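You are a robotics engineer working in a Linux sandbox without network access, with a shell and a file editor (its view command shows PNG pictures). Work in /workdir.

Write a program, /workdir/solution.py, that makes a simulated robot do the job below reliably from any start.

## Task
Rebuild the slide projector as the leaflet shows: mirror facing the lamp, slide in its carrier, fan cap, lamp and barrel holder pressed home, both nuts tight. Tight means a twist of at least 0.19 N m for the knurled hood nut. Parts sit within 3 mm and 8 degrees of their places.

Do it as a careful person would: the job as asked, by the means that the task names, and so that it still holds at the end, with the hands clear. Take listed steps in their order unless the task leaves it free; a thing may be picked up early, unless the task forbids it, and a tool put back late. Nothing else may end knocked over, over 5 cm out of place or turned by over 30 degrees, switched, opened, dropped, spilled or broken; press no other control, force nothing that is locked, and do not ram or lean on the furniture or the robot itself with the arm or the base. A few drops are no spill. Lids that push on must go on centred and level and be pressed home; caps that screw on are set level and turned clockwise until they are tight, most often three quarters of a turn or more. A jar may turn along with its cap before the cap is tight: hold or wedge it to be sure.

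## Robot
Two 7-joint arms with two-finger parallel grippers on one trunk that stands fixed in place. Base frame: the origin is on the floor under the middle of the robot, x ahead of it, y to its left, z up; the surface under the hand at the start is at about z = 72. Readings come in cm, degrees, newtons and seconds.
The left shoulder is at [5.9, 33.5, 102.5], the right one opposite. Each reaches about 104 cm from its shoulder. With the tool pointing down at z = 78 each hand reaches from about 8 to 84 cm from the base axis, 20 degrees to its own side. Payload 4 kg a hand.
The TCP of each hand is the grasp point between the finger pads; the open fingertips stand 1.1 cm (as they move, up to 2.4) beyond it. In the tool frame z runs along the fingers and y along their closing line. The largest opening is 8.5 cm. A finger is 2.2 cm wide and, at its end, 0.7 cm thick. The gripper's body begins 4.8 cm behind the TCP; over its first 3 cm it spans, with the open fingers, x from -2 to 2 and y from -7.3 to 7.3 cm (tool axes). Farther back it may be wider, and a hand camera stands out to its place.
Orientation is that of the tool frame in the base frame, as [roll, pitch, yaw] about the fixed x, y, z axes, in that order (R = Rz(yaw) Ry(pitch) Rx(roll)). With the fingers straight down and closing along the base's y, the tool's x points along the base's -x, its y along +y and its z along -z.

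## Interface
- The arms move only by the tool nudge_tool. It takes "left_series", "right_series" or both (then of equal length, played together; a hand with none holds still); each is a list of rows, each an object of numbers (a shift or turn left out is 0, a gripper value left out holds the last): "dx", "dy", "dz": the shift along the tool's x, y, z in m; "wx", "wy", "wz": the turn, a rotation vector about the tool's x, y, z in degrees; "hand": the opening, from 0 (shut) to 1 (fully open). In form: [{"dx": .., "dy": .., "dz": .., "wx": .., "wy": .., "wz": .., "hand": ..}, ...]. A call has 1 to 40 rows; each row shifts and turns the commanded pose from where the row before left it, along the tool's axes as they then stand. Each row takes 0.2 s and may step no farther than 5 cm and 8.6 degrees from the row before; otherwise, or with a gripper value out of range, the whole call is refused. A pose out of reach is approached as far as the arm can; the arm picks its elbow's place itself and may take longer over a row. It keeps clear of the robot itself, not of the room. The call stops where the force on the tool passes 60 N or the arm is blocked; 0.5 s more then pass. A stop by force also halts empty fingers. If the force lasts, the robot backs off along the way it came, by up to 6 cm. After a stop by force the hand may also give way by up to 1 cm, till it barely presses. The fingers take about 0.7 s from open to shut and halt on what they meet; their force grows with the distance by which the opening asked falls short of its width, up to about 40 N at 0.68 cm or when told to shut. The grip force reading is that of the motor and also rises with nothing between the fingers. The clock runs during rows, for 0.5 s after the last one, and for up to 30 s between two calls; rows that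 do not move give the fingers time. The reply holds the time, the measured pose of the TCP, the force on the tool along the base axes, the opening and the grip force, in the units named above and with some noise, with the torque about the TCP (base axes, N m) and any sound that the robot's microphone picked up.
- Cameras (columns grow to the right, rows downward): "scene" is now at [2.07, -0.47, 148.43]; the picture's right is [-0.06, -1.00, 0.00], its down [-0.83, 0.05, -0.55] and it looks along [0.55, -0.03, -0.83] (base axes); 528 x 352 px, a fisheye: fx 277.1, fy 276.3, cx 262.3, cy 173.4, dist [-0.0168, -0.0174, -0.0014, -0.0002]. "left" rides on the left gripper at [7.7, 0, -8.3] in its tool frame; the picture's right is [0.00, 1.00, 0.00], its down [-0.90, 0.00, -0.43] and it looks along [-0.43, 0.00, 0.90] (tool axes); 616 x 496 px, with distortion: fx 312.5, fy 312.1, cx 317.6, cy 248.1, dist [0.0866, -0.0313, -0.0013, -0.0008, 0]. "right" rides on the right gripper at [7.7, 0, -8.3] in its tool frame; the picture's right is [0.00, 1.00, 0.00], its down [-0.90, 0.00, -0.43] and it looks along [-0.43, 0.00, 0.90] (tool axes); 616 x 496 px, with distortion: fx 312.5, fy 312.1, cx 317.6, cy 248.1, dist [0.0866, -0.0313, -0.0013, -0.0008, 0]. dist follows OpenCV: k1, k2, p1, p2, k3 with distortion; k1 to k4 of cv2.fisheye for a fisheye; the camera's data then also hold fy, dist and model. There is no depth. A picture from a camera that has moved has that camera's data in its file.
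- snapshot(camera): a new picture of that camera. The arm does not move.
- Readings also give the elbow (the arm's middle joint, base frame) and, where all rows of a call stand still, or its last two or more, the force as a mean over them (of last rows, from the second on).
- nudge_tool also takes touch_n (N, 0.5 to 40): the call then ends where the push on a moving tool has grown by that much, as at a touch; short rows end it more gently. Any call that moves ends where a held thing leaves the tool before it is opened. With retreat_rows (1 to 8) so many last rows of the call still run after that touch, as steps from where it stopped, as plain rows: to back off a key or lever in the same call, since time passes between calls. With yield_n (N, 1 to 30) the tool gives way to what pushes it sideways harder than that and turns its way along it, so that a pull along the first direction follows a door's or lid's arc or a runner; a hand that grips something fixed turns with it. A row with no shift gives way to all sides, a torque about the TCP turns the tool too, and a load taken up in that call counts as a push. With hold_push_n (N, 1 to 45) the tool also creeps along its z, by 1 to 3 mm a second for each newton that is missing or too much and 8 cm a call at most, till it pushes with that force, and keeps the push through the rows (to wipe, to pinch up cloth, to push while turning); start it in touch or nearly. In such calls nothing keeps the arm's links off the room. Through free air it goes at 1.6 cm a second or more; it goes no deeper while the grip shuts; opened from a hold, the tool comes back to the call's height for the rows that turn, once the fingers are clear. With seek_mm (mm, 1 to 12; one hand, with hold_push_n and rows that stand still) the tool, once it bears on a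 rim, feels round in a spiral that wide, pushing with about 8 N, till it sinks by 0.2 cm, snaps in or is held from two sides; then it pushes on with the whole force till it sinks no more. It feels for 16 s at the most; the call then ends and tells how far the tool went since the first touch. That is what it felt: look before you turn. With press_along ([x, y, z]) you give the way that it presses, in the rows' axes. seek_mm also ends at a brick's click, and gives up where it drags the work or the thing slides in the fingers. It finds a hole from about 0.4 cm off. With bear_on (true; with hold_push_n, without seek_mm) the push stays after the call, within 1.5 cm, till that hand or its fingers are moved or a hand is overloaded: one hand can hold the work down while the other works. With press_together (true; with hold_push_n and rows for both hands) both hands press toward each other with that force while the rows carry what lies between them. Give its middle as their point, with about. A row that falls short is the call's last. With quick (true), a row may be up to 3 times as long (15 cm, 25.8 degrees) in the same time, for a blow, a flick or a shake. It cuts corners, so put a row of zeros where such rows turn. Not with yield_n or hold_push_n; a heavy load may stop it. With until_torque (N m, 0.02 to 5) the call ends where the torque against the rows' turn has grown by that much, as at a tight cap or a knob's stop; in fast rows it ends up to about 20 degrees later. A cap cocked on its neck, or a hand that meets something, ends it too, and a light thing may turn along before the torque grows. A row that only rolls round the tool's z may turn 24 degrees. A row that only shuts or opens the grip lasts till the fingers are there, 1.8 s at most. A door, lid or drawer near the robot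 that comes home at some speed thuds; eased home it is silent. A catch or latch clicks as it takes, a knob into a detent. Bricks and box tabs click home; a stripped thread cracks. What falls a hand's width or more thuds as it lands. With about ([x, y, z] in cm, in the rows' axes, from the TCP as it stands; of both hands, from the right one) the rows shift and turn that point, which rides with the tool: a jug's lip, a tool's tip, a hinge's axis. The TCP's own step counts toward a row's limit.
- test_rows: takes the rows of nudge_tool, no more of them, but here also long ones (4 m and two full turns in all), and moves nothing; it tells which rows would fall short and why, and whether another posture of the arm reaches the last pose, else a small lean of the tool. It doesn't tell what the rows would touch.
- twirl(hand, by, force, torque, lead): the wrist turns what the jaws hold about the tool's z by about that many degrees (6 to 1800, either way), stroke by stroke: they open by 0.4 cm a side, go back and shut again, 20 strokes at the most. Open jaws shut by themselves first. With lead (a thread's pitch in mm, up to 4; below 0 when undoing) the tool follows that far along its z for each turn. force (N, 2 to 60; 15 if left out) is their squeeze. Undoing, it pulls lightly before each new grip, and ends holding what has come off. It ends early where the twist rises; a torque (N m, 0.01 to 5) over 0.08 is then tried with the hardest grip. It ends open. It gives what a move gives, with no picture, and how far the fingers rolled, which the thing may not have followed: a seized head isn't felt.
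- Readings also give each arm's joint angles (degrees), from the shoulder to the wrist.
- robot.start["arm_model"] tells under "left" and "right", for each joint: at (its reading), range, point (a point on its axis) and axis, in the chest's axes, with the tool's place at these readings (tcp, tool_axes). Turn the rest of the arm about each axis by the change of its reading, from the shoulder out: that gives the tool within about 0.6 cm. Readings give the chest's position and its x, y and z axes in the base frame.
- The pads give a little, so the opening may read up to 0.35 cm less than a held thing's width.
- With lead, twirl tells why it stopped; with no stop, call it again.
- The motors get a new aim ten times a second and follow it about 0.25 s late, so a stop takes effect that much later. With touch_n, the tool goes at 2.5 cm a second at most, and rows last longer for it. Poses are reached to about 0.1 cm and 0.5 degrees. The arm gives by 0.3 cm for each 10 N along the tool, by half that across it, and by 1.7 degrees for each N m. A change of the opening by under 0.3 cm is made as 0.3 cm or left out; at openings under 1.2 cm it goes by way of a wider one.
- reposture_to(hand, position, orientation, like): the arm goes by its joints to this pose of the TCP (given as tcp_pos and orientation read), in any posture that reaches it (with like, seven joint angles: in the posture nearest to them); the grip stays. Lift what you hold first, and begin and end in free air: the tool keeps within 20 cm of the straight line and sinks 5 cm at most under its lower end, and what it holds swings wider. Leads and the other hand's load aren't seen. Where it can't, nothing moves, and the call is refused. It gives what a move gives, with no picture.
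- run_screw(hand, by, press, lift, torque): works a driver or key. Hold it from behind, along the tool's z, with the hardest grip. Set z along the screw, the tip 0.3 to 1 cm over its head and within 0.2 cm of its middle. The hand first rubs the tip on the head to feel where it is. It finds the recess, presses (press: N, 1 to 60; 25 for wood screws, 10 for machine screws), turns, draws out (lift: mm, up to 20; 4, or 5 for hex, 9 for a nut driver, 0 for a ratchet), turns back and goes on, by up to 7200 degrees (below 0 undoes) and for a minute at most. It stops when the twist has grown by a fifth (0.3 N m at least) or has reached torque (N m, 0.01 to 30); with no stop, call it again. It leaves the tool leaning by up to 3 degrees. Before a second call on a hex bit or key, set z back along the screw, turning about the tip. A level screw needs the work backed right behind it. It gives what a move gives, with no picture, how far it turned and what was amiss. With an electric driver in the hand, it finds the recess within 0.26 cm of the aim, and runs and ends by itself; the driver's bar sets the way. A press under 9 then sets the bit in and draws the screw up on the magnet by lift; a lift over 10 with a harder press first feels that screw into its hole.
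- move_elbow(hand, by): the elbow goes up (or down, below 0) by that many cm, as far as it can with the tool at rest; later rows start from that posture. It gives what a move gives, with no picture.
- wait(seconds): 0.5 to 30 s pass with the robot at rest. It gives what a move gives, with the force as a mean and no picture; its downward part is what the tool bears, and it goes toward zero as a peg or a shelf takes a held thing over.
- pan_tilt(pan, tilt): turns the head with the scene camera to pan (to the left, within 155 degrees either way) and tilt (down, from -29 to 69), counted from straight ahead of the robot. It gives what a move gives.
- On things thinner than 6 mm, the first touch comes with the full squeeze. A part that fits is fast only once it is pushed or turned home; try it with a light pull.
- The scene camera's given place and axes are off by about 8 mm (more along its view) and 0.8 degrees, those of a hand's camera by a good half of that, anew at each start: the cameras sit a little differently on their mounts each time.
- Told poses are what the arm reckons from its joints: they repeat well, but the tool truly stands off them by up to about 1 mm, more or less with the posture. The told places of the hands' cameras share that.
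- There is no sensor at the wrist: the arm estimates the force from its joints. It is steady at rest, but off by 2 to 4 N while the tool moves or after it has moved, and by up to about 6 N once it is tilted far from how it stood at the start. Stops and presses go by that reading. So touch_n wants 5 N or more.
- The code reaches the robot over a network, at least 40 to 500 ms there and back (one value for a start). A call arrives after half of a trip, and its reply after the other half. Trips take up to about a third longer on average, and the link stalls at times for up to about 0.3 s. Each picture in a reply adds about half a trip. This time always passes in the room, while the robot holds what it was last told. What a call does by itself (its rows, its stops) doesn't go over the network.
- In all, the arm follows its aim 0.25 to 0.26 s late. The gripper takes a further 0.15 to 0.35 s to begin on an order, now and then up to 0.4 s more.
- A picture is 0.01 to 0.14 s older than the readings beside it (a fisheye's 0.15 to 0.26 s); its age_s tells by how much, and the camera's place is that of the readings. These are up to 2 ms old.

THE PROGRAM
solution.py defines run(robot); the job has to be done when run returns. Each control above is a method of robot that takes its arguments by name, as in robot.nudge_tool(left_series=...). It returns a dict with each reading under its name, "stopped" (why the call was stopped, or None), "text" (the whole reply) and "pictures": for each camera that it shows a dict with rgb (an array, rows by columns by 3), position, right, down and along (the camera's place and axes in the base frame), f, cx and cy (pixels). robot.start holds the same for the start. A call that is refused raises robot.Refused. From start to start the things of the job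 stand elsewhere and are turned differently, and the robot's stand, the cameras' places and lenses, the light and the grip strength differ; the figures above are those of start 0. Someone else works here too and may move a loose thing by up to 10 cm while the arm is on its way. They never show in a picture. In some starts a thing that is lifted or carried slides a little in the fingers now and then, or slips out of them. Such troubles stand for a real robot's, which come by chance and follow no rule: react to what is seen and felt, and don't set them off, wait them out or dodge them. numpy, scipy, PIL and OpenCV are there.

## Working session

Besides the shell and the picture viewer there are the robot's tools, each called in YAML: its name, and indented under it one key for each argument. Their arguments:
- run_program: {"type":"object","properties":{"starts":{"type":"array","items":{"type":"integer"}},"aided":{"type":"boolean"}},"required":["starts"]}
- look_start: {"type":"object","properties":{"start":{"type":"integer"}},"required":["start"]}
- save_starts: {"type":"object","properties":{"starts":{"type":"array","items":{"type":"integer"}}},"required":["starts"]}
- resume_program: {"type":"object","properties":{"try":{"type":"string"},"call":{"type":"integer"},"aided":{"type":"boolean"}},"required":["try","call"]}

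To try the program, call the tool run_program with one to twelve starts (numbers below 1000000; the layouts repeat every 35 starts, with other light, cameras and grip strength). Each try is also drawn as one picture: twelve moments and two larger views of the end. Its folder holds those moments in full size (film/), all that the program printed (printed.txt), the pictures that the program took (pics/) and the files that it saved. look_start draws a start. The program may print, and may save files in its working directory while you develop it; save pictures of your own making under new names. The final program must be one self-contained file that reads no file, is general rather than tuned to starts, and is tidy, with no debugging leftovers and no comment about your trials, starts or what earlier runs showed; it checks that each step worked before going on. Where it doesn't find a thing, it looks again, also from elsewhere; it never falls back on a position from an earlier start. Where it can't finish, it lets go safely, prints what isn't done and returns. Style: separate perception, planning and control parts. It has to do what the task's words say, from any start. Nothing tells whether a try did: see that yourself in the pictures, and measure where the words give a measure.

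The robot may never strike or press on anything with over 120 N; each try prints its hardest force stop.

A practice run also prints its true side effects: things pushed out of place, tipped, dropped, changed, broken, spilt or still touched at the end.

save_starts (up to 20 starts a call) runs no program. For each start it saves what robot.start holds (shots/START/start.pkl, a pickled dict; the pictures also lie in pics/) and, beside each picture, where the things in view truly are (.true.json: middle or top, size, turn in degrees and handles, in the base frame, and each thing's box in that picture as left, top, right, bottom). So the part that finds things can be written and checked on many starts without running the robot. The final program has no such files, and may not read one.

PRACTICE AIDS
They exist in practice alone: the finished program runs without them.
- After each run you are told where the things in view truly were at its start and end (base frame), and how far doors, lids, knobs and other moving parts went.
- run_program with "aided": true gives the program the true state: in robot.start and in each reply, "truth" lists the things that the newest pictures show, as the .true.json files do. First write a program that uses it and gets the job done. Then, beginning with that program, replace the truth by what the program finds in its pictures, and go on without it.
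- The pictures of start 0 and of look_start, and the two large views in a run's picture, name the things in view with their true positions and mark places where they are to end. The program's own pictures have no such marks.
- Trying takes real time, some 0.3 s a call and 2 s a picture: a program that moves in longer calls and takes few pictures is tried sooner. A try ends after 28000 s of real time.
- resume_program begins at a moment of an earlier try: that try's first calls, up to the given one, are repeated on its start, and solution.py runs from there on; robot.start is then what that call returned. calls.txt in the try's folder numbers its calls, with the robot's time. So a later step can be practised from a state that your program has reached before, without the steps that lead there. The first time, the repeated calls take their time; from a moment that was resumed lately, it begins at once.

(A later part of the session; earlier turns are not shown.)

run_program:
  starts: [4,28,3,11,19,22]

```text
start 4: the program ran to its end; ended at 4217 s after 1751 calls; force stops 0; side effects: none; picture: runs/039_start4/film.png
truly, at the start (base frame, cm): lamp mirror middle [51.2, 38.2, 75.7], turned -120.0 degrees; brass-framed lens middle [46.5, 30.2, 75.7], turned -120.0 degrees; green heat filter middle [52.8, 40.9, 75.7], turned -120.0 degrees; steel-framed lens middle [48.1, 32.8, 75.7], turned -120.0 degrees; fan wheel middle [66.1, -31.0, 73.2], turned 24.0 degrees; slide carrier middle [59.6, -31.2, 74.3], turned 152.0 degrees; colour slide middle [49.7, 35.5, 75.7], turned -120.0 degrees; lens barrel middle [74.4, 6.9, 74.2], turned -50.0 degrees; lamp hood middle [74.3, 30.3, 76.9], turned 106.0 degrees; fan cap middle [78.8, -4.9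, 72.6], turned -159.0 degrees; projector lamp middle [69.5, -4.5, 73.2], turned 85.0 degrees; barrel holder middle [77.8, -17.5, 73.7], turned 27.0 degrees; knurled hood nut middle [56.1, -25.1, 73.7], turned 97.0 degrees; knurled hood nut middle [58.0, -12.6, 73.7], turned -86.0 degrees; lens rack middle [49.7, 35.5, 73.3], turned -120.0 degrees; lock lever middle [54.0, 52.3, 74.1], turned -90.0 degrees
truly, at the end (base frame, cm): slide carrier middle [59.5, 0.0, 77.3], turned -90.0 degrees; lamp hood middle [59.5, 10.9, 79.9], turned -90.0 degrees; barrel holder middle [77.8, -17.5, 73.7], turned 27.0 degrees; knurled hood nut middle [62.9, 17.7, 83.6], turned 87.0 degrees; knurled hood nut middle [56.1, 17.7, 83.6], turned -112.0 degrees; glass globe middle [56.2, -51.0, 78.8], turned -90.0 degrees; lock lever middle [54.0, 52.3, 74.1], turned -90.0 degrees; lens rack middle [49.7, 35.5, 73.3], turned -120.0 degrees; lock bolt middle [54.0, 62.4, 74.8], turned -90.0 degrees; globe gasket middle [56.2, -41.2, 74.2], turned -90.0 degrees; post cap middle [59.5, 51.5, 73.6], turned -90.0 degrees; lever cap middle [59.5, 57.0, 73.6], turned -90.0 degrees; lock parts board middle [59.5, 57.5, 72.9], turned -90.0 degrees; wire guard middle [66.0, -46.0, 79.7], turned -90.0 degrees; lock cover screw middle [65.2, 51.0, 73.8], turned -90.0 degrees; light base middle [61.8, -66.0, 75.9], turned -90.0 degrees
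Setback: the fan wheel is not in the fingers.
Setback: the mirror is not in the fingers.
Setback: the brass-framed lens is not in the fingers.
Setback: the green heat filter is not in the fingers.
Setback: the steel-framed lens is not in the fingers.
Setback: the hood nut is not in the fingers.
Setback: the slide is not in the fingers.
Setback: the lens barrel is not in the fingers.
Setback: the lens barrel is not to be found.
Setback: the lens barrel is not to be found.
Setback: the lens barrel is not to be found.
Setback: the lens barrel is not to be found.
Setback: the lens barrel is not to be found.
Setback: the lens barrel is not to be found.
Setback: the lens barrel is not to be found.
Setback: the lens barrel is not to be found.
Setback: the lens barrel is not to be found.
Not done: lens barrel, barrel holder.

start 28: the program ran to its end; ended at 1815 s after 794 calls; force stops 0; side effects: none; picture: runs/039_start28/film.png
truly, at the start (base frame, cm): lamp mirror middle [58.0, 19.5, 75.7], turned -90.0 degrees; brass-framed lens middle [57.9, 10.2, 75.7], turned -90.0 degrees; green heat filter middle [58.0, 22.6, 75.7], turned -90.0 degrees; steel-framed lens middle [57.9, 13.3, 75.7], turned -90.0 degrees; fan wheel middle [71.5, -6.8, 73.2], turned 20.0 degrees; slide carrier middle [42.9, -41.9, 74.3], turned -172.0 degrees; colour slide middle [58.0, 16.4, 75.7], turned -90.0 degrees; lens barrel middle [49.6, -48.7, 74.2], turned -72.0 degrees; lamp hood middle [73.8, 10.3, 76.9], turned -86.0 degrees; fan cap middle [71.5, -19.6, 72.6], turned 28.0 degrees; projector lamp middle [48.3, -18.3, 73.2], turned -88.0 degrees; barrel holder middle [72.7, -43.7, 73.7], turned -152.0 degrees; knurled hood nut middle [50.5, -30.7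, 72.7], turned -15.0 degrees; knurled hood nut middle [44.6, -29.6, 72.7], turned -100.0 degrees; projector base middle [59.3, -13.2, 77.9], turned -90.0 degrees; lens rack middle [58.0, 16.4, 73.3], turned -90.0 degrees
truly, at the end (base frame, cm): colour slide middle [59.6, -20.0, 78.5], turned -90.0 degrees; lens barrel middle [59.6, -24.9, 78.5], turned -90.0 degrees; lamp hood middle [59.6, -9.0, 79.9], turned -90.0 degrees; barrel holder middle [59.5, -24.4, 78.6], turned 90.0 degrees; knurled hood nut middle [56.2, -2.2, 83.6], turned -125.0 degrees; lock bolt middle [54.0, 42.4, 74.8], turned -90.0 degrees; globe gasket middle [56.2, -61.2, 74.2], turned -90.0 degrees; glass globe middle [56.2, -71.0, 78.8], turned -90.0 degrees; lock plate middle [57.8, 60.0, 76.1], turned -90.0 degrees; lock lever middle [54.0, 32.4, 74.1], turned -90.0 degrees; lock parts board middle [59.5, 37.5, 72.9], turned -90.0 degrees; wire guard middle [66.0, -66.0, 79.7], turned -90.0 degrees; steel lock wheel middle [55.0, 79.0, 74.0], turned -150.0 degrees; projector parts board middle [67.4, -39.5, 73.4], turned -84.0 degrees
Setback: the fan wheel is not in the fingers.
Setback: the fan cap is not in the fingers.
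Setback: there is no clear way.
Setback: the hood nut is not in the fingers.
Setback: the barrel holder is not in the fingers.
The projector is rebuilt.

start 3: the program ran to its end; ended at 2672 s after 1193 calls; force stops 0; side effects: none; picture: runs/039_start3/film.png
truly, at the start (base frame, cm): lamp mirror middle [53.1, 40.3, 75.7], turned -106.0 degrees; brass-framed lens middle [50.5, 31.4, 75.7], turned -106.0 degrees; green heat filter middle [54.0, 43.3, 75.7], turned -106.0 degrees; steel-framed lens middle [51.4, 34.4, 75.7], turned -106.0 degrees; fan wheel middle [41.3, -16.9, 73.2], turned 102.0 degrees; slide carrier middle [41.4, 4.3, 74.3], turned 158.0 degrees; colour slide middle [52.2, 37.3, 75.7], turned -106.0 degrees; lens barrel middle [57.0, -20.9, 75.2], turned -152.0 degrees; lamp hood middle [73.3, 17.7, 76.9], turned 98.0 degrees; fan cap middle [69.0, 3.3, 72.6], turned -88.0 degrees; projector lamp middle [66.1, -21.9, 74.2], turned -108.0 degrees; barrel holder middle [75.7, 2.2, 72.7], turned 97.0 degrees; knurled hood nut middle [82.2, -28.0, 72.7], turned -95.0 degrees; knurled hood nut middle [76.1, -6.4, 72.7], turned 164.0 degrees; lens rack middle [52.2, 37.3, 73.3], turned -106.0 degrees; projector base middle [59.3, 6.8, 77.9], turned -90.0 degrees
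truly, at the end (base frame, cm): slide carrier middle [59.5, 0.0, 77.3], turned 90.0 degrees; lens barrel middle [59.5, -4.9, 78.5], turned -90.0 degrees; lamp hood middle [59.4, 11.0, 79.9], turned -90.0 degrees; barrel holder middle [59.5, -4.4, 78.6], turned -90.0 degrees; knurled hood nut middle [62.9, 17.8, 83.6], turned 98.0 degrees; knurled hood nut middle [56.1, 17.8, 83.6], turned 102.0 degrees; glass globe middle [56.2, -51.0, 78.8], turned -90.0 degrees; lock lever middle [54.0, 52.4, 74.1], turned -90.0 degrees; lock bolt middle [54.0, 62.4, 74.8], turned -90.0 degrees; globe gasket middle [56.2, -41.2, 74.2], turned -90.0 degrees; lens rack middle [52.2, 37.3, 73.3], turned -106.0 degrees; lock parts board middle [59.5, 57.5, 72.9], turned -90.0 degrees; wire guard middle [66.0, -46.0, 79.7], turned -90.0 degrees; light base middle [61.8, -66.0, 75.9], turned -90.0 degrees; light parts board middle [61.2, -66.0, 73.6], turned -90.0 degrees
Setback: the fan wheel is not in the fingers.
Setback: the fan wheel is not in the fingers.
Setback: the lamp is not in the fingers.
Setback: the mirror is not in the fingers.
Setback: the brass-framed lens is not in the fingers.
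Setback: the green heat filter is not in the fingers.
Setback: the green heat filter is not in the fingers.
Setback: there is no clear way.
Setback: the hood nut is not in the fingers.
Setback: the hood nut is not in the fingers.
The projector is rebuilt.

start 11: the program ran to its end; ended at 2162 s after 943 calls; force stops 0; side effects: none; picture: runs/039_start11/film.png
truly, at the start (base frame, cm): lamp mirror middle [53.6, 23.4, 75.7], turned -111.0 degrees; brass-framed lens middle [50.2, 14.7, 75.7], turned -111.0 degrees; green heat filter middle [54.7, 26.3, 75.7], turned -111.0 degrees; steel-framed lens middle [51.3, 17.6, 75.7], turned -111.0 degrees; fan wheel middle [67.0, -1.6, 73.2], turned 5.0 degrees; slide carrier middle [68.1, -21.1, 74.3], turned -92.0 degrees; colour slide middle [52.5, 20.5, 75.7], turned -111.0 degrees; lens barrel middle [78.5, -44.8, 74.2], turned -5.0 degrees; lamp hood middle [65.1, 21.5, 76.9], turned -90.0 degrees; fan cap middle [61.6, -33.4, 73.6], turned 33.0 degrees; projector lamp middle [66.4, -48.8, 73.2], turned 116.0 degrees; barrel holder middle [74.6, -29.8, 73.1], turned -105.0 degrees; knurled hood nut middle [36.9, -13.3, 72.7], turned 56.0 degrees; knurled hood nut middle [43.2, -9.0, 72.7], turned -32.0 degrees; projector base middle [54.3, -8.2, 77.9], turned -90.0 degrees; lens rack middle [52.5, 20.5, 73.3], turned -111.0 degrees
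truly, at the end (base frame, cm): lamp mirror middle [54.7, -7.5, 78.9], turned -107.0 degrees; brass-framed lens middle [50.2, 14.7, 75.7], turned -111.0 degrees; green heat filter middle [54.7, 26.3, 75.7], turned -111.0 degrees; steel-framed lens middle [51.3, 17.6, 75.7], turned -111.0 degrees; fan wheel middle [54.5, 1.8, 77.4], turned -134.0 degrees; slide carrier middle [68.1, -21.1, 74.3], turned -92.0 degrees; colour slide middle [52.5, 20.5, 75.7], turned -111.0 degrees; lens barrel middle [78.5, -44.8, 74.2], turned -5.0 degrees; lamp hood middle [65.1, 21.5, 76.9], turned -90.0 degrees; fan cap middle [54.5, 1.8, 79.3], turned -37.0 degrees; projector lamp middle [54.5, -4.7, 78.6], turned 90.0 degrees; barrel holder middle [74.6, -29.8, 73.1], turned -105.0 degrees; knurled hood nut middle [36.9, -13.3, 72.7], turned 56.0 degrees; knurled hood nut middle [43.2, -9.0, 72.7], turned -32.0 degrees; lock bolt middle [49.0, 47.4, 74.8], turned -90.0 degrees; glass globe middle [51.2, -66.0, 78.8], turned -90.0 degrees
Setback: the fan wheel is not in the fingers.
Setback: the fan cap is not in the fingers.
Setback: the mirror is not in the fingers.
Setback: the mirror is not to be found.
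Setback: the mirror is not to be found.
Setback: the mirror is not to be found.
Setback: the mirror is not to be found.
Setback: the mirror is not to be found.
Setback: the mirror is not to be found.
Setback: the mirror is not to be found.
Setback: the mirror is not to be found.
Setback: the mirror is not to be found.
Not done: mirror, brass-framed lens, green heat filter, steel-framed lens, hood, hood nut, hood nut, slide carrier, slide, lens barrel, barrel holder.

start 19: the program ran to its end; ended at 2895 s after 1278 calls; force stops 0; side effects: sp nut0 on the floor; picture: runs/039_start19/film.png
truly, at the start (base frame, cm): lamp mirror middle [46.1, 16.3, 75.7], turned -90.0 degrees; brass-framed lens middle [46.1, 7.0, 75.7], turned -90.0 degrees; green heat filter middle [46.1, 19.4, 75.7], turned -90.0 degrees; steel-framed lens middle [46.1, 10.1, 75.7], turned -90.0 degrees; fan wheel middle [43.2, -3.5, 73.2], turned -91.0 degrees; slide carrier middle [63.0, -46.5, 74.3], turned 29.0 degrees; colour slide middle [46.1, 13.2, 75.7], turned -90.0 degrees; lens barrel middle [70.3, -44.1, 74.7], turned 80.0 degrees; lamp hood middle [83.2, 19.8, 76.9], turned -53.0 degrees; fan cap middle [43.4, -9.9, 72.6], turned 88.0 degrees; projector lamp middle [56.5, -32.8, 74.2], turned -68.0 degrees; barrel holder middle [72.7, -15.0, 72.7], turned -46.0 degrees; knurled hood nut middle [48.4, -24.9, 72.7], turned -112.0 degrees; knurled hood nut middle [42.5, -32.0, 72.7], turned 82.0 degrees; lens rack middle [46.1, 13.2, 73.3], turned -90.0 degrees; lock lever middle [54.0, 37.3, 74.1], turned -90.0 degrees
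truly, at the end (base frame, cm): slide carrier middle [63.0, -46.5, 74.3], turned 29.0 degrees; colour slide middle [46.1, 13.2, 75.7], turned -90.0 degrees; lens barrel middle [70.3, -44.1, 74.7], turned 80.0 degrees; lamp hood middle [59.4, -4.1, 79.9], turned -90.0 degrees; barrel holder middle [72.7, -15.0, 72.7], turned -46.0 degrees; knurled hood nut middle [42.5, -32.0, 72.7], turned 82.0 degrees; lock bolt middle [54.0, 47.4, 74.8], turned -90.0 degrees; glass globe middle [56.2, -66.0, 78.8], turned -90.0 degrees; globe gasket middle [56.2, -56.2, 74.2], turned -90.0 degrees; lock lever middle [54.0, 37.3, 74.1], turned -90.0 degrees; relock plunger middle [59.5, 48.0, 74.1], turned -90.0 degrees; lever cap middle [59.5, 42.0, 73.6], turned -90.0 degrees; lock parts board middle [59.5, 42.5, 72.9], turned -90.0 degrees; lock plate middle [57.8, 65.0, 76.1], turned -90.0 degrees; post cap middle [59.5, 36.5, 73.6], turned -90.0 degrees; wire guard middle [66.0, -61.0, 79.7], turned -90.0 degrees
Setback: the fan wheel is not in the fingers.
Setback: the fan cap is not in the fingers.
Setback: the fingers met something above the fan cap.
Setback: the lamp is not in the fingers.
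Setback: there is no clear way.
Setback: the steel-framed lens is not in the fingers.
Setback: the hood nut is not in the fingers.
Setback: the hood nut is not to be found.
Setback: the left arm stopped on its way.
Setback: the left arm stopped on its way.
Setback: the hood nut slipped from the fingers.
Setback: the hood nut is not to be found.
Setback: the hood nut is not to be found.
Setback: the hood nut is not to be found.
Setback: the hood nut is not to be found.
Setback: the hood nut is not to be found.
Not done: hood nut, hood nut, slide carrier, slide, lens barrel, barrel holder.

start 22: the program ran to its end; ended at 4213 s after 1640 calls; force stops 0; side effects: none; picture: runs/039_start22/film.png
truly, at the start (base frame, cm): lamp mirror middle [56.1, 22.2, 75.7], turned -66.0 degrees; brass-framed lens middle [59.8, 13.7, 75.7], turned -66.0 degrees; green heat filter middle [54.8, 25.0, 75.7], turned -66.0 degrees; steel-framed lens middle [58.6, 16.5, 75.7], turned -66.0 degrees; fan wheel middle [79.1, -16.9, 73.2], turned -71.0 degrees; slide carrier middle [63.0, -35.8, 75.3], turned 133.0 degrees; colour slide middle [57.3, 19.4, 75.7], turned -66.0 degrees; lens barrel middle [49.5, -27.6, 74.2], turned 159.0 degrees; lamp hood middle [73.9, 13.1, 76.9], turned -94.0 degrees; fan cap middle [45.2, -18.9, 72.6], turned 143.0 degrees; projector lamp middle [77.8, -22.4, 73.2], turned 107.0 degrees; barrel holder middle [72.8, -47.9, 72.7], turned 129.0 degrees; knurled hood nut middle [48.3, -14.5, 72.7], turned -143.0 degrees; knurled hood nut middle [41.6, -34.6, 72.7], turned -108.0 degrees; lens rack middle [57.3, 19.4, 73.3], turned -66.0 degrees; projector base middle [59.3, -8.2, 77.9], turned -90.0 degrees
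truly, at the end (base frame, cm): slide carrier middle [63.0, -35.8, 75.3], turned 133.0 degrees; colour slide middle [57.3, 19.4, 75.7], turned -66.0 degrees; lens barrel middle [49.5, -27.6, 74.2], turned 159.0 degrees; lamp hood middle [59.6, -4.0, 79.9], turned -90.0 degrees; barrel holder middle [72.8, -47.9, 72.7], turned 129.0 degrees; knurled hood nut middle [63.0, 2.8, 83.6], turned -147.0 degrees; lock bolt middle [54.0, 47.4, 74.8], turned -90.0 degrees; lock lever middle [54.0, 37.4, 74.1], turned -90.0 degrees; relock plunger middle [59.5, 48.0, 74.1], turned -90.0 degrees; globe gasket middle [59.0, -57.8, 74.2], turned -87.0 degrees; glass globe middle [59.5, -67.6, 78.8], turned -87.0 degrees; lever cap middle [59.5, 42.0, 73.6], turned -90.0 degrees; lock parts board middle [59.5, 42.5, 72.9], turned -90.0 degrees; lock plate middle [57.8, 65.0, 76.1], turned -90.0 degrees; post cap middle [59.5, 36.5, 73.6], turned -90.0 degrees; relock spring middle [65.2, 48.5, 73.8], turned -90.0 degrees
Setback: the lamp is not in the fingers.
Setback: the steel-framed lens is not in the fingers.
Setback: the steel-framed lens is not to be found.
Setback: the hood nut is not in the fingers.
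Setback: the hood nut is not to be found.
Setback: the hood nut is not to be found.
Setback: the hood nut is not to be found.
Setback: the hood nut is not to be found.
Setback: the hood nut is not to be found.
Setback: the hood nut is not to be found.
Setback: the hood nut is not to be found.
Setback: the hood nut is not to be found.
Setback: the hood nut is not to be found.
Setback: the hood nut is not to be found.
Setback: the hood nut is not to be found.
Setback: the hood nut is not to be found.
Not done: hood nut, slide carrier, slide, lens barrel, barrel holder.
```

```bash
cd /workdir && f(){ grep -v "^\[[0-9]* [0-9]*\]     [lr] " runs/$1/log.txt | awk -F'[][ ]' -v a=$2 -v b=$3 '$2>=a && $2<=b' | cut -c1-165; }; grep -n "MISCHIEF\|SETBACK" runs/039_start22/log.txt | cut -c1-120; echo; grep -n "MISCHIEF\|SETBACK" runs/039_start19/log.txt | cut -c1-120; echo;  grep -n "MISCHIEF\|SETBACK" runs/039_start11/log.txt | head -8| cut -c1-120; echo;  grep -n "MISCHIEF\|SETBACK" runs/039_start4/log.txt | tail -12| cut -c1-120
```

```text
157:[150 317] !! SETBACK the robot refused a move (it found no way there; nothing moved)
161:[153 328] MISCHIEF drop lamp [-3.7  5.  11.1]
164:[155 331] !! SETBACK the lamp is not in the fingers
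239:[221 492] !! SETBACK the robot refused a move (it found no way there; nothing moved)
419:[389 819] MISCHIEF drop steel-framed lens [ 5.9  0.3 11. ]
422:[391 823] !! SETBACK the steel-framed lens is not in the fingers
518:[468 1021] !! SETBACK the steel-framed lens is not to be found
650:[588 1291] MISCHIEF drop hood nut [-5.1 -3.1 16.1]
653:[590 1294] !! SETBACK the hood nut is not in the fingers
767:[674 1504] !! SETBACK the hood nut is not to be found
863:[749 1704] !! SETBACK the hood nut is not to be found
1147:[977 2463] !! SETBACK the hood nut is not to be found
1243:[1052 2660] !! SETBACK the hood nut is not to be found
1319:[1117 2834] !! SETBACK the hood nut is not to be found
1415:[1192 3019] !! SETBACK the hood nut is not to be found
1509:[1267 3220] !! SETBACK the hood nut is not to be found
1605:[1342 3422] !! SETBACK the hood nut is not to be found
1701:[1417 3622] !! SETBACK the hood nut is not to be found
1797:[1492 3823] !! SETBACK the hood nut is not to be found
1893:[1567 4027] !! SETBACK the hood nut is not to be found
1974:[1636 4195] !! SETBACK the hood nut is not to be found

56:[63 138] MISCHIEF drop fan wheel [-3.5  3.8  9.9]
59:[65 141] !! SETBACK the fan wheel is not in the fingers
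132:[130 257] MISCHIEF drop fan cap [-2.1  2.6 11.2]
135:[132 260] !! SETBACK the fan cap is not in the fingers
168:[155 325] !! SETBACK the fingers met something above the fan cap
310:[272 604] MISCHIEF drop lamp [-4.7  5.6 11.1]
313:[274 606] !! SETBACK the lamp is not in the fingers
514:[459 998] !! SETBACK there is no clear way
585:[525 1115] MISCHIEF drop steel-framed lens [10.3 -5.2 11. ]
588:[527 1118] !! SETBACK the steel-framed lens is not in the fingers
728:[662 1389] MISCHIEF drop hood nut [-6.6  6.5 15.5]
731:[664 1392] !! SETBACK the hood nut is not in the fingers
867:[764 1638] !! SETBACK the hood nut is not to be found
892:[800 1729] !! SETBACK the left arm stopped on its way
909:[813 1762] !! SETBACK the left arm stopped on its way
991:[887 1930] !! SETBACK the hood nut slipped from the fingers
1104:[975 2122] !! SETBACK the hood nut is not to be found
1182:[1046 2299] !! SETBACK the hood nut is not to be found
1272:[1124 2497] !! SETBACK the hood nut is not to be found
1362:[1202 2708] !! SETBACK the hood nut is not to be found
1449:[1276 2892] !! SETBACK the hood nut is not to be found

55:[64 153] MISCHIEF drop fan wheel [-16.1   7.5  11.9]
58:[66 156] !! SETBACK the fan wheel is not in the fingers
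87:[90 208] !! SETBACK the robot refused a move (it found no way there; nothing moved)
157:[154 328] MISCHIEF drop fan cap [-14.6  -1.4  12.8]
160:[156 331] !! SETBACK the fan cap is not in the fingers
323:[300 593] MISCHIEF drop mirror [ 0.9 -1.9 11.1]
326:[302 596] !! SETBACK the mirror is not in the fingers
406:[380 746] !! SETBACK the mirror is not to be found

1144:[1008 2502] !! SETBACK the slide is not in the fingers
1265:[1134 2759] MISCHIEF drop lens barrel [13.7 -2.3 10.8]
1268:[1136 2762] !! SETBACK the lens barrel is not in the fingers
1357:[1214 2938] !! SETBACK the lens barrel is not to be found
1434:[1283 3105] !! SETBACK the lens barrel is not to be found
1500:[1346 3231] !! SETBACK the lens barrel is not to be found
1566:[1409 3373] !! SETBACK the lens barrel is not to be found
1632:[1472 3513] !! SETBACK the lens barrel is not to be found
1709:[1541 3698] !! SETBACK the lens barrel is not to be found
1785:[1610 3866] !! SETBACK the lens barrel is not to be found
1862:[1679 4032] !! SETBACK the lens barrel is not to be found
1941:[1748 4198] !! SETBACK the lens barrel is not to be found
```

```bash
cd /workdir && cat > dev/f.sh <<'E'
#!/bin/bash
# f.sh RUN from to [width]: log without arm moves and without edge tiles
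grep -v "^\[[0-9]* [0-9]*\]     [lr] " /workdir/runs/$1/log.txt | grep -v "  edges\|sup 0.00 seen 0" | awk -F'[][ ]' -v a=$2 -v b=$3 '$2>=a && $2<=b' | cut -c1-${4:-150}
E
chmod +x dev/f.sh; dev/f.sh 039_start19 660 890 | head -90; grep -n "^\[\(79[6-9]\|80[0-2]\|81[0-4]\) .*     [lr] " runs/039_start19/log.txt | cut -c1-220
```

```text
[660 1384]   hand v660 sup 0.70 seen 286 col 0.00 ft 1.0 m 0.29 [-0.06 -0.01 -0.04  0.    0.01  0.  ] 
[662 1389] MISCHIEF drop hood nut [-6.6  6.5 15.5]
[664 1392] !! SETBACK the hood nut is not in the fingers
[664 1392]  - clear_hand
[666 1394] == hood nut real 1088
[673 1406]   refine [670, 673] sup 0.13 seen 375 col -0.81 ft 1.0 m 0.00 [-0.03 -0.16 -0.03 -1.12 -0.03 -0.08]
[673 1406]   near sup 0.61 seen 485 col 0.30 ft 1.0 m 0.43 [ 68.75   0.05  73.56 176.24   0.28  -0.64]
[673 1406]   near sup 0.75 seen 8 col 0.63 ft 1.0 m 0.10 [ 68.12 -34.68  74.22  56.02  74.39 -58.18]
[673 1406]   near sup 0.08 seen 147 col 0.33 ft 1.0 m 0.05 [ 85.7   13.85  73.48 179.79  -0.08   1.17]
[673 1406]   near sup 0.59 seen 100 col 0.11 ft 1.0 m 0.22 [  74.75  -14.23   72.51   81.62   31.94 -114.94]
[673 1406]  search hood nut sup 0.61 seen 485 col 0.30 ft 1.0 m 0.43 [ 68.75   0.05  73.56 176.24   0.28  -0.64]
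[679 1416]   refine [676, 679] sup 0.65 seen 551 col 0.17 ft 1.0 m 0.39 [ 0.02 -0.1  -0.18  6.51  2.16 -0.73]
[679 1416]   near sup 0.51 seen 530 col 0.17 ft 0.9 m 0.29 [ 68.38   0.29  73.34 164.51  -0.51  26.82]
[679 1416]   leaning hood nut sup 0.65 seen 551 col 0.17 ft 1.0 m 0.39
[679 1416]   near sup 0.56 seen 367 col 0.15 ft 1.0 m 0.31 [68.49 -0.08 72.05 -9.18 23.52  1.4 ]
[679 1416]   near sup 0.16 seen 89 col 0.17 ft 1.0 m 0.06 [85.27 12.24 71.9  -1.04 -5.41  0.76]
[679 1416]   near sup 0.62 seen 75 col 0.16 ft 1.0 m 0.23 [ 60.16  -3.91  85.94 -65.29  65.53  71.53]
[679 1416]   leaning hood nut sup 0.65 seen 550 col 0.17 ft 1.0 m 0.39
[679 1416]   leaning hood nut sup 0.62 seen 94 col 0.12 ft 1.0 m 0.24
[679 1416]  search hood nut sup 0.56 seen 367 col 0.15 ft 1.0 m 0.31 [68.49 -0.08 72.05 -9.18 23.52  1.4 ]
[685 1440]   refine [682, 685] sup 0.56 seen 349 col 0.23 ft 0.8 m 0.28 [ 0.04 -0.03 -0.52  2.98 -9.21 -0.09]
[685 1440]   near sup 0.50 seen 549 col 0.23 ft 1.0 m 0.32 [ 68.71   0.5   73.36 155.81   0.04   1.09]
[685 1440]   near sup 0.21 seen 80 col 0.14 ft 1.0 m 0.08 [85.28 12.17 71.92 -1.37 -6.85 -0.24]
[685 1440]   near sup 0.61 seen 81 col 0.16 ft 1.0 m 0.23 [ 60.25  -3.89  85.93 -65.51  65.93  71.3 ]
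[685 1440]   near sup 0.71 seen 11 col 0.19 ft 1.0 m 0.08 [ 56.4  -26.01  74.15  77.17  60.67 -80.57]
[685 1440]   leaning hood nut sup 0.72 seen 91 col 0.14 ft 1.0 m 0.28
[685 1440]   leaning hood nut sup 0.89 seen 15 col 0.19 ft 1.0 m 0.12
[685 1440]  search hood nut sup 0.61 seen 81 col 0.16 ft 1.0 m 0.23 [ 60.25  -3.89  85.93 -65.51  65.93  71.3 ]
[710 1486]   leaning hood nut sup 0.62 seen 154 col 0.49 ft 1.0 m 0.44
[710 1486]  search hood nut sup 0.62 seen 154 col 0.49 ft 1.0 m 0.44 [  62.2   -50.58   73.49 -108.02   -1.59   -2.69]
[720 1542]   refine [715, 720] sup 0.37 seen 488 col 0.29 ft 0.5 m 0.14 [  0.39  -0.19  -0.62 -13.34   0.47   1.11]
[720 1542]   near sup 0.35 seen 392 col 0.69 ft 1.0 m 0.33 [ 62.48 -49.98  72.21  38.51  46.3  -93.4 ]
[720 1542]   near sup 0.38 seen 438 col 0.69 ft 1.0 m 0.35 [ 62.44 -49.96  72.19  39.24  48.09 -92.89]
[720 1542]   near sup 0.36 seen 357 col 0.24 ft 1.0 m 0.22 [ 62.14 -44.1   72.79   1.09  90.17  -0.84]
[720 1542]   near sup 0.17 seen 158 col 0.05 ft 0.9 m 0.06 [ 72.35 -41.37  73.6  179.48   0.26   8.21]
[720 1542]   near sup 0.27 seen 6 col 0.09 ft 1.0 m 0.02 [ 53.93 -36.04  73.16  90.7   52.5  -90.52]
[720 1542]   leaning hood nut sup 0.94 seen 36 col 0.16 ft 0.8 m 0.19
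[720 1542]   leaning hood nut sup 0.77 seen 2 col -0.13 ft 1.0 m 0.01
[720 1542]  search hood nut sup 0.38 seen 438 col 0.69 ft 1.0 m 0.35 [ 62.44 -49.96  72.19  39.24  48.09 -92.89]
[727 1575]   refine [723, 727] sup 0.30 seen 439 col 0.64 ft 1.0 m 0.28 [-0.06  0.01  0.04  2.   -0.24 -0.12]
[727 1575]   near sup 0.37 seen 373 col 0.51 ft 0.9 m 0.29 [ 62.87 -51.06  72.59 -63.04  64.29  72.02]
[727 1575]   near sup 0.33 seen 95 col 0.00 ft 0.8 m 0.08 [  70.24  -41.32   74.09   76.63   40.98 -102.36]
[727 1575]   leaning hood nut sup 0.83 seen 61 col 0.08 ft 0.8 m 0.19
[727 1575]  search hood nut sup 0.33 seen 95 col 0.00 ft 0.8 m 0.08 [  70.24  -41.32   74.09   76.63   40.98 -102.36]
[764 1638]  search hood nut sup 0.30 seen 222 col -0.02 ft 0.9 m 0.10 [ 62.34 -44.28  71.89  -8.02  45.41  14.57]
[764 1638] !! SETBACK the hood nut is not to be found
[764 1638]  - clear_hand
[765 1670] == hood nut real 1453
[790 1701]  search hood nut sup 0.68 seen 336 col 0.33 ft 1.0 m 0.48 [  68.74   -0.03   73.36 -178.39   -0.03   -1.56]
[796 1712]   refine [793, 796] sup 0.63 seen 564 col 0.22 ft 1.0 m 0.41 [ 0.05 -0.02  0.13  2.3   3.44 -0.12]
[796 1712]   near sup 0.52 seen 555 col 0.22 ft 1.0 m 0.33 [ 68.79   0.52  73.43 155.88  -0.74  -3.05]
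[796 1712]  located hood nut [  68.76    0.     73.49 -180.      0.26    0.  ] off goal [  5.87  -2.78 -10.81] 179.9 
[796 1712]  plan False ('left', np.float64(10.9), np.float64(2.4), 'lean 60 cam +0.9 hd -105', 'lean 30 cam -0.5 hd 180')
[796 1712]  - grasp
[800 1729] !! SETBACK the left arm stopped on its way
[800 1729]  - clear_hand
[801 1731] == hood nut real 1491
[809 1745]   refine [806, 809] sup 0.72 seen 529 col 0.41 ft 1.0 m 0.59 [ 0.02 -0.03 -0.09  1.7   2.16  0.38]
[809 1745]   near sup 0.72 seen 527 col 0.41 ft 1.0 m 0.59 [  68.78   -0.03   73.4  -178.15    0.24    3.35]
[809 1745]  located hood nut [  68.76   -0.     73.44 -180.     -0.33    0.  ] off goal [  5.86  -2.78 -10.86] 179.9 
[809 1745]  plan False ('left', np.float64(14.7), np.float64(2.4), 'lean 60 cam +0.9 hd -105', 'lean 30 cam -0.5 hd 180')
[809 1745]  - grasp
[813 1762] !! SETBACK the left arm stopped on its way
[813 1762]  - clear_hand
[814 1764] == hood nut real 1513
[822 1778]   refine [819, 822] sup 0.71 seen 531 col 0.39 ft 1.0 m 0.57 [ 0.03 -0.01 -0.04  1.71  1.99  0.45]
[822 1778]   near sup 0.70 seen 526 col 0.40 ft 1.0 m 0.57 [  68.78   -0.01   73.4  -178.18    0.1     3.06]
[822 1778]  located hood nut [  68.76    0.01   73.44 -180.     -1.04    0.  ] off goal [  5.86  -2.76 -10.86] 179.9 
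[822 1778]  plan True None
[822 1778]  aside hood nut True ('left', np.float64(9.5), np.float64(2.4))
[822 1778]  - grasp
[825 1791]   refine [825] sup 0.76 seen 348 col 0.22 ft 1.0 m 0.46 [-0.05 -0.07 -0.   -0.35  0.15  0.12]
[832 1806]   hand v832 sup 0.68 seen 348 col 0.00 ft 1.0 m 0.29 [ 0.06 -0.01  0.04  0.01 -0.03 -0.  ] 
[832 1806]  - set_down
[837 1814]   hand v837 sup 0.65 seen 352 col 0.00 ft 1.0 m 0.28 [-0.    0.   -0.    0.02 -0.03 -0.01] 
[839 1818]   part in base frame [ -0.75 -18.49   1.51  46.8  173.74   0.27]
[839 1818]  - let_go
[841 1820] == hood nut real 1561
[848 1837]   refine [845, 848] sup 0.67 seen 740 col 0.31 ft 1.0 m 0.51 [-0.02 -0.03 -0.01  0.08  0.99  0.05]
[848 1837]   near sup 0.67 seen 738 col 0.31 ft 1.0 m 0.50 [ 40.99  -7.52  73.51 179.95  -1.07  -1.74]
[848 1837]  located hood nut [  40.98   -7.52   73.51 -155.93  -89.93    0.  ] off goal [-21.92 -10.3  -10.79] 179.9 
[848 1837]  plan False ('left', np.float64(9.3), np.float64(2.4), 'lean 60 cam +0.9 hd -120', 'lean 30 cam -0.5 hd 180')
[848 1837]  - grasp
[853 1854]   refine [853] sup 0.71 seen 327 col 0.48 ft 1.0 m 0.59 [ 0.06  0.05  0.   -0.16  0.28  0.  ]
[860 1865]   hand v860 sup 0.72 seen 414 col 0.00 ft 1.0 m 0.32 [-0.02 -0.01 -0.01 -0.    0.05 -0.  ] 
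[860 1865]  - set_down
[865 1875]   hand v865 sup 0.64 seen 418 col 0.00 ft 1.0 m 0.28 [-0.01 -0.01 -0.    0.    0.01  0.  ] 
[867 1879]   part in base frame [ -0.75 -19.24   1.29 -69.39  69.18  69.29]
[867 1879]  - let_go
[869 1881] == hood nut real 1602
888:[797 1722]     r repost 0  d [-33.94 -49.33  15.92] miss [-0.03  0.    0.04 -0.   -0.2  -0.3 ] F [ 0.1  0.5 -1.4] gap 8.53 
889:[798 1727]     l repost 0  d [ 33.06 -48.71   0.  ] miss [-0.03  0.    0.    0.21 -0.    0.18] F [-2.3 -0.7  0.2] gap 8.53 
890:[799 1728]     l nudge_ 6  d [  0.38   0.11 -18.42] miss [ 0.35  0.11  3.23 -0.57  1.42 -0.21] F [-1.3  3.2 39.6] gap 8.56 
891:[800 1729]     l repost 0  d [ 0.    0.   -0.05] miss [ 0.35  0.11  3.18 -0.25  1.94 -0.15] F [-0.2  3.1 40. ] gap 8.56 
894:[801 1731]     l nudge_ 3  d [-0.54 -0.13  1.29] miss [-0.54 -0.13 -3.21  0.37 -1.87  0.14] F [-1.6 -1.1  0.4] gap 8.53 
896:[802 1732]     l nudge_ 3  d [-0.01  0.04  9.38] miss [-0.01  0.04 -0.03  0.08 -0.07  0.09] F [-2.  -1.8  0.6] gap 8.53 
905:[810 1751]     l nudge_ 3  d [-5.38  2.82  7.96] miss [-0.05  0.07 -0.04 -0.12 -0.19 -0.02] F [-0.7  0.1  0.6] gap 8.53 
906:[811 1760]     l repost 0  d [ 4.61 -2.14  0.07] miss [ 0.02  0.03  0.03  0.3  -0.03  0.3 ] F [-1.2 -1.2  1.4] gap 8.53 
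907:[812 1762]     l nudge_ 4  d [  0.33   0.   -10.63] miss [ 0.35  0.03  3.3  -0.7   1.34 -0.21] F [-1.4  1.5 41.2] gap 8.56 
908:[813 1762]     l repost 0  d [ 0.02 -0.02 -0.08] miss [ 0.37  0.01  3.22 -0.46  1.98 -0.13] F [-1.2  1.4 41.3] gap 8.56 
911:[814 1764]     l nudge_ 3  d [-0.52 -0.09  1.22] miss [-0.52 -0.09 -3.28  0.59 -1.86  0.06] F [-1.8  0.1  0. ] gap 8.53 
```

```bash
cd /workdir && sed -n '798,802p' runs/039_start19/calls.txt | cut -c1-600; cat src/55_ways.py; sed -n '/^class Kinematics/,$p' src/50_kinematics.py
```

```text
798 1726.8 s reposture_to
799 1728.5 s nudge_tool
800 1729.4 s reposture_to
801 1730.7 s nudge_tool
802 1732.3 s nudge_tool


# ======================================================================================
# Planning: clearances, ways and viewpoints
# ======================================================================================

SMALL_MOVE = 35         # joint travel up to which the tool goes in a straight line


class Obstacles:
    """The bench and the known things, less some, for judging clearances."""

    def __init__(self, world, without=()):
        self.level, self.bench, self.balked = world.level, world.bench.pose, world.balked
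        clouds = [apply(thing.pose, thing.kind.shape.cloud) for thing in world.known(without)]
        if self.bench is not None:
            clouds.append(apply(self.bench, BENCH.shape.outline[0]))
        self.points = np.vstack(clouds + [np.zeros((1, 3))])

    def clearance(self, shape, pose, enough, floor_bonus=0.0):
        """The gap between a posed shape and all else, counted up to enough."""
        corners = apply(pose, shape.corners)
        least = min(enough, corners[:, 2].min() - self.level + floor_bonus)
        if self.bench is not None:
            least = min(least, BENCH.shape.distance(apply(inverse(self.bench), corners)).min())
        near = self.points[self.points[:, 2] > corners[:, 2].min() - enough]
        return min(least, shape.gap_to(apply(inverse(pose), near), enough))

    def balked_at(self, tools):
        """How often a setback came with the tool so turned and over the same spot."""
        return sum((np.linalg.norm(tools[..., :2, 3] - pose[:2, 3], axis=-1) < 1.2)
                   & ((tools[..., :3, :3] * pose[:3, :3]).sum((-2, -1)) > 2.85) for pose in self.balked)


def between(start, end, shares):
    offset = offset_between(start, end)
    return [offset_by(start, offset * share) for share in shares]


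def raised(pose, height):
    return shift(z=height) @ pose


def leg_clearance(kinematics, obstacles, body, start, end, enough):
    """The least clearance on the way between two (pose, joints) stops."""
    if abs(end[1] - start[1]).max() <= SMALL_MOVE:
        distance, angle = apart(start[0], end[0])
        poses = between(start[0], end[0], np.linspace(0, 1, 2 + int(distance / 1.5 + angle / 8)))
    else:
        poses = kinematics.forward(np.linspace(start[1], end[1], 2 + int(abs(end[1] - start[1]).max() / 3)))
    least = enough
    for pose in poses:
        least = min(least, obstacles.clearance(body, pose, enough))
        if least < 0:
            break
    return least


def plan_way(kinematics, obstacles, body, start, end):
    """The (pose, joints) stops that take the body to the end, over and round the obstacles."""
    def aloft(stop, z, inward):
        """A stop at that height and nearer the shoulder, as a list: empty if needless, None if out of reach."""
        back = unit((kinematics.points[1] - stop[0][:3, 3]) * (1, 1, 0)) * inward
        pose = shift(*back[:2], z - stop[0][2, 3]) @ stop[0]
        joints, costs = kinematics.solve(pose)
        if apart(pose, stop[0])[0] < 0.5:
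            return []
        return [(pose, joints[0])] if np.isfinite(costs[0]) else [None]

    wanted = 2.5
    at_ends = [obstacles.clearance(body, stop[0], wanted) - 0.15 for stop in (start, end)]
    top = max(start[0][2, 3], end[0][2, 3])
    detours = (aloft(start, top + up, first) + aloft(end, top + up, second)
               for up, first, second in sorted(product((0, 4, 8, 13, 19), (0, 6, 14), (0, 6, 14)), key=sum))
    best, best_spare = [end], -np.inf
    for vias in chain([[]], detours):
        if any(via is None for via in vias):
            continue
        stops, spare = [start, *vias, end], 0
        for a, b in zip(stops, stops[1:]):
            needed = wanted - 0.2
            if abs(b[1] - a[1]).max() <= SMALL_MOVE:
                needed = min(1.5, at_ends[0] if a is start else wanted, at_ends[1] if b is end else wanted)
            spare = min(spare, leg_clearance(kinematics, obstacles, body, a, b, wanted) - needed)
            if spare <= best_spare:
                break
        if spare > best_spare:
            best, best_spare = stops[1:], spare
        if spare >= 0:
            break
    return best if best_spare > -1 else None


def viewing_pose(target, distance, heading, dip):
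    """The tool's pose for a look at the target along a heading, dipping below level."""
    camera = turn(Z, heading) @ turn(Y, 90 + dip) @ turn(Z, 90) @ shift(z=-distance)
    return shift(*target) @ camera @ inverse(CAMERA_IN_TOOL)


def handiest(arm, poses, extra_costs, accept):
    """The accepted pose that is cheapest to reach and to stand at, or None."""
    if not len(poses):
        return None
    joints, costs = arm.kinematics.solve(poses)
    costs = costs + extra_costs + abs(joints - arm.joints).max(1) / 120
    return next((poses[k] for k in costs.argsort() if np.isfinite(costs[k]) and accept(poses[k])), None)


def plan_look(arm, world, thing, earlier, distance):
    """A pose for a clear, close look at the thing from another side than the earlier views.

    A plate or a lying cap is looked at from both faces, a lying lamp from both flanks and from the end with the pins.
    """
    obstacles, screens = Obstacles(world), world.screens([thing])
    points = apply(thing.pose, thing.kind.shape.cloud[::len(thing.kind.shape.cloud) // 24])
    axis = thing.pose[:3, 2]
    side = {LAMP: unit(np.cross(axis, Z)), CAP: axis}.get(thing.kind, thing.pose[:3, 0])
    poses, costs = [], []
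    for heading, dip, farther in product(range(0, 360, 30), (55, 70, 85, 105), (0, 6)):
        poses.append(viewing_pose(thing.middle, distance + farther, heading, dip))
        eye = apply(poses[-1], CAMERA_IN_TOOL[:3, 3])
        novelty = min([40] + [angle_between(eye - thing.middle, view.eye - thing.middle) for view in earlier])
        costs.append(((40 - novelty) / 12) ** 2 + ((dip - 65) / 30) ** 2 + farther / 6
                     + 6 * hidden(eye, points, screens).mean())
        if thing.kind in (*PLATES, LAMP) or thing.kind is CAP and abs(axis[2]) < 0.7:
            facings = [unit(point - thing.middle) @ side for point in (eye, *[view.eye for view in earlier])]
            costs[-1] += 15 * max(0.45 - (-np.sign(facings[-1]) * facings[0] if earlier else abs(facings[0])), 0)
        if thing.kind is LAMP and thing.carrier is None:
            costs[-1] += 25 * max(0.4 + unit(eye - thing.middle) @ axis, 0)
    return handiest(arm, np.array(poses), np.array(costs),
                    lambda pose: obstacles.clearance(gripper(FULL_GAP), pose, 2.5) >= 2.5)
class Kinematics:
    """An arm with a shoulder, an elbow and a ball wrist, built from the robot's own model."""

    def __init__(self, model, chest):
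        self.limits = np.array(model["range"], float)
        self.axes, self.points = unit(model["axis"]) @ chest[:3, :3].T, apply(chest, model["point"])
        self.tool = chest @ pose_of(model["tcp"], Rotation.from_matrix(np.transpose(model["tool_axes"])).as_matrix())
        links = self.links(-np.array([model["at"]], float))[0]
        self.axes = np.einsum("jab,jb->ja", links[:, :3, :3], self.axes)
        self.points = np.einsum("jab,jb->ja", links[:, :3, :3], self.points) + links[:, :3, 3]
        self.tool = links[6] @ self.tool
        self.wrist_in_tool = apply(inverse(self.tool), self.points[5])

    def links(self, joints):
        """How far the link after each joint has moved from where it is at zero angles."""
        links = np.tile(np.eye(4), joints.shape + (1, 1))
        for j in range(joints.shape[1]):
            links[:, j, :3, :3] = rotations(self.axes[j], joints[:, j])
            links[:, j, :3, 3] = self.points[j] - links[:, j, :3, :3] @ self.points[j]
            if j:
                links[:, j] = links[:, j - 1] @ links[:, j]
        return links

    def forward(self, joints):
        return self.links(np.atleast_2d(joints))[:, 6] @ self.tool

    def place_wrists(self, wrists, rolls):
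        """The first four joints that bring the wrist to these points, and the miss."""
        away = wrists - self.points[1]
        bend = 2 * np.degrees(np.arccos(np.clip(np.linalg.norm(away, axis=1) / 74, 0, 0.99)))
        slope = np.degrees(np.arctan2(np.hypot(away[:, 0], away[:, 1]), away[:, 2]))
        heading = np.degrees(np.arctan2(away[:, 1], away[:, 0])) * self.axes[0, 2]
        joints = np.c_[heading, slope - 0.43 * bend * np.cos(np.radians(rolls)), rolls, bend]
        for _ in range(9):
            links = self.links(joints)
            turns = links[:, :, :3, :3]
            reached = turns[:, 3] @ self.points[5] + links[:, 3, :3, 3]
            levers = reached[:, None] - np.einsum("njab,jb->nja", turns, self.points[:4]) - links[:, :, :3, 3]
            motion = np.radians(np.cross(np.einsum("njab,jb->nja", turns, self.axes[:4]), levers))[:, (0, 1, 3)]
            miss = wrists - reached
            step = np.linalg.solve(motion @ motion.transpose(0, 2, 1) + 1e-4 * np.eye(3), motion @ miss[..., None])
            joints[:, (0, 1, 3)] += np.clip(step[..., 0], -20, 20)
        return joints, np.linalg.norm(miss, axis=1)

    def solve(self, poses):
        """For each pose the handiest joint angles and their cost, infinite where out of reach."""
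        poses = np.repeat(np.reshape(poses, (-1, 4, 4)), len(ARM_ROLLS), 0)
        wrists = poses[:, :3, :3] @ self.wrist_in_tool + poses[:, :3, 3]
        arm, miss = self.place_wrists(wrists, np.resize(ARM_ROLLS, len(poses)))
        rest = self.links(arm)[:, 3, :3, :3].transpose(0, 2, 1) @ poses[:, :3, :3] @ self.tool[:3, :3].T
        basis = np.column_stack([np.cross(self.axes[5], self.axes[4]), self.axes[5], self.axes[4]])
        m = basis.T @ rest @ basis
        wrist = np.degrees([np.arctan2(m[:, 1, 2], m[:, 0, 2]), np.arccos(np.clip(m[:, 2, 2], -1, 1)),
                            np.arctan2(m[:, 2, 1], -m[:, 2, 0]) * np.sign(self.axes[6] @ self.axes[4])]).T
        joints = wrapped(np.c_[arm, wrist])
        margins = np.minimum(joints - self.limits[:, 0], self.limits[:, 1] - joints)
        margins[:, 5] = np.minimum(margins[:, 5], joints[:, 5] - 8)
        costs = (((joints[:, 2] - ARM_ROLLS[0]) / 60) ** 2 + (np.maximum(22 - margins, 0) ** 2).sum(1) / 150
                 + (joints[:, 4] / 110) ** 2 + (joints[:, 6] / 220) ** 2)
        costs[(miss > 0.05) | (margins.min(1) < 4) | (wrists[:, 0] < 20)] = np.inf
        costs, joints = costs.reshape(-1, len(ARM_ROLLS)), joints.reshape(-1, len(ARM_ROLLS), 7)
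        rows, best = np.arange(len(costs)), costs.argmin(1)
        return joints[rows, best], costs[rows, best]
```

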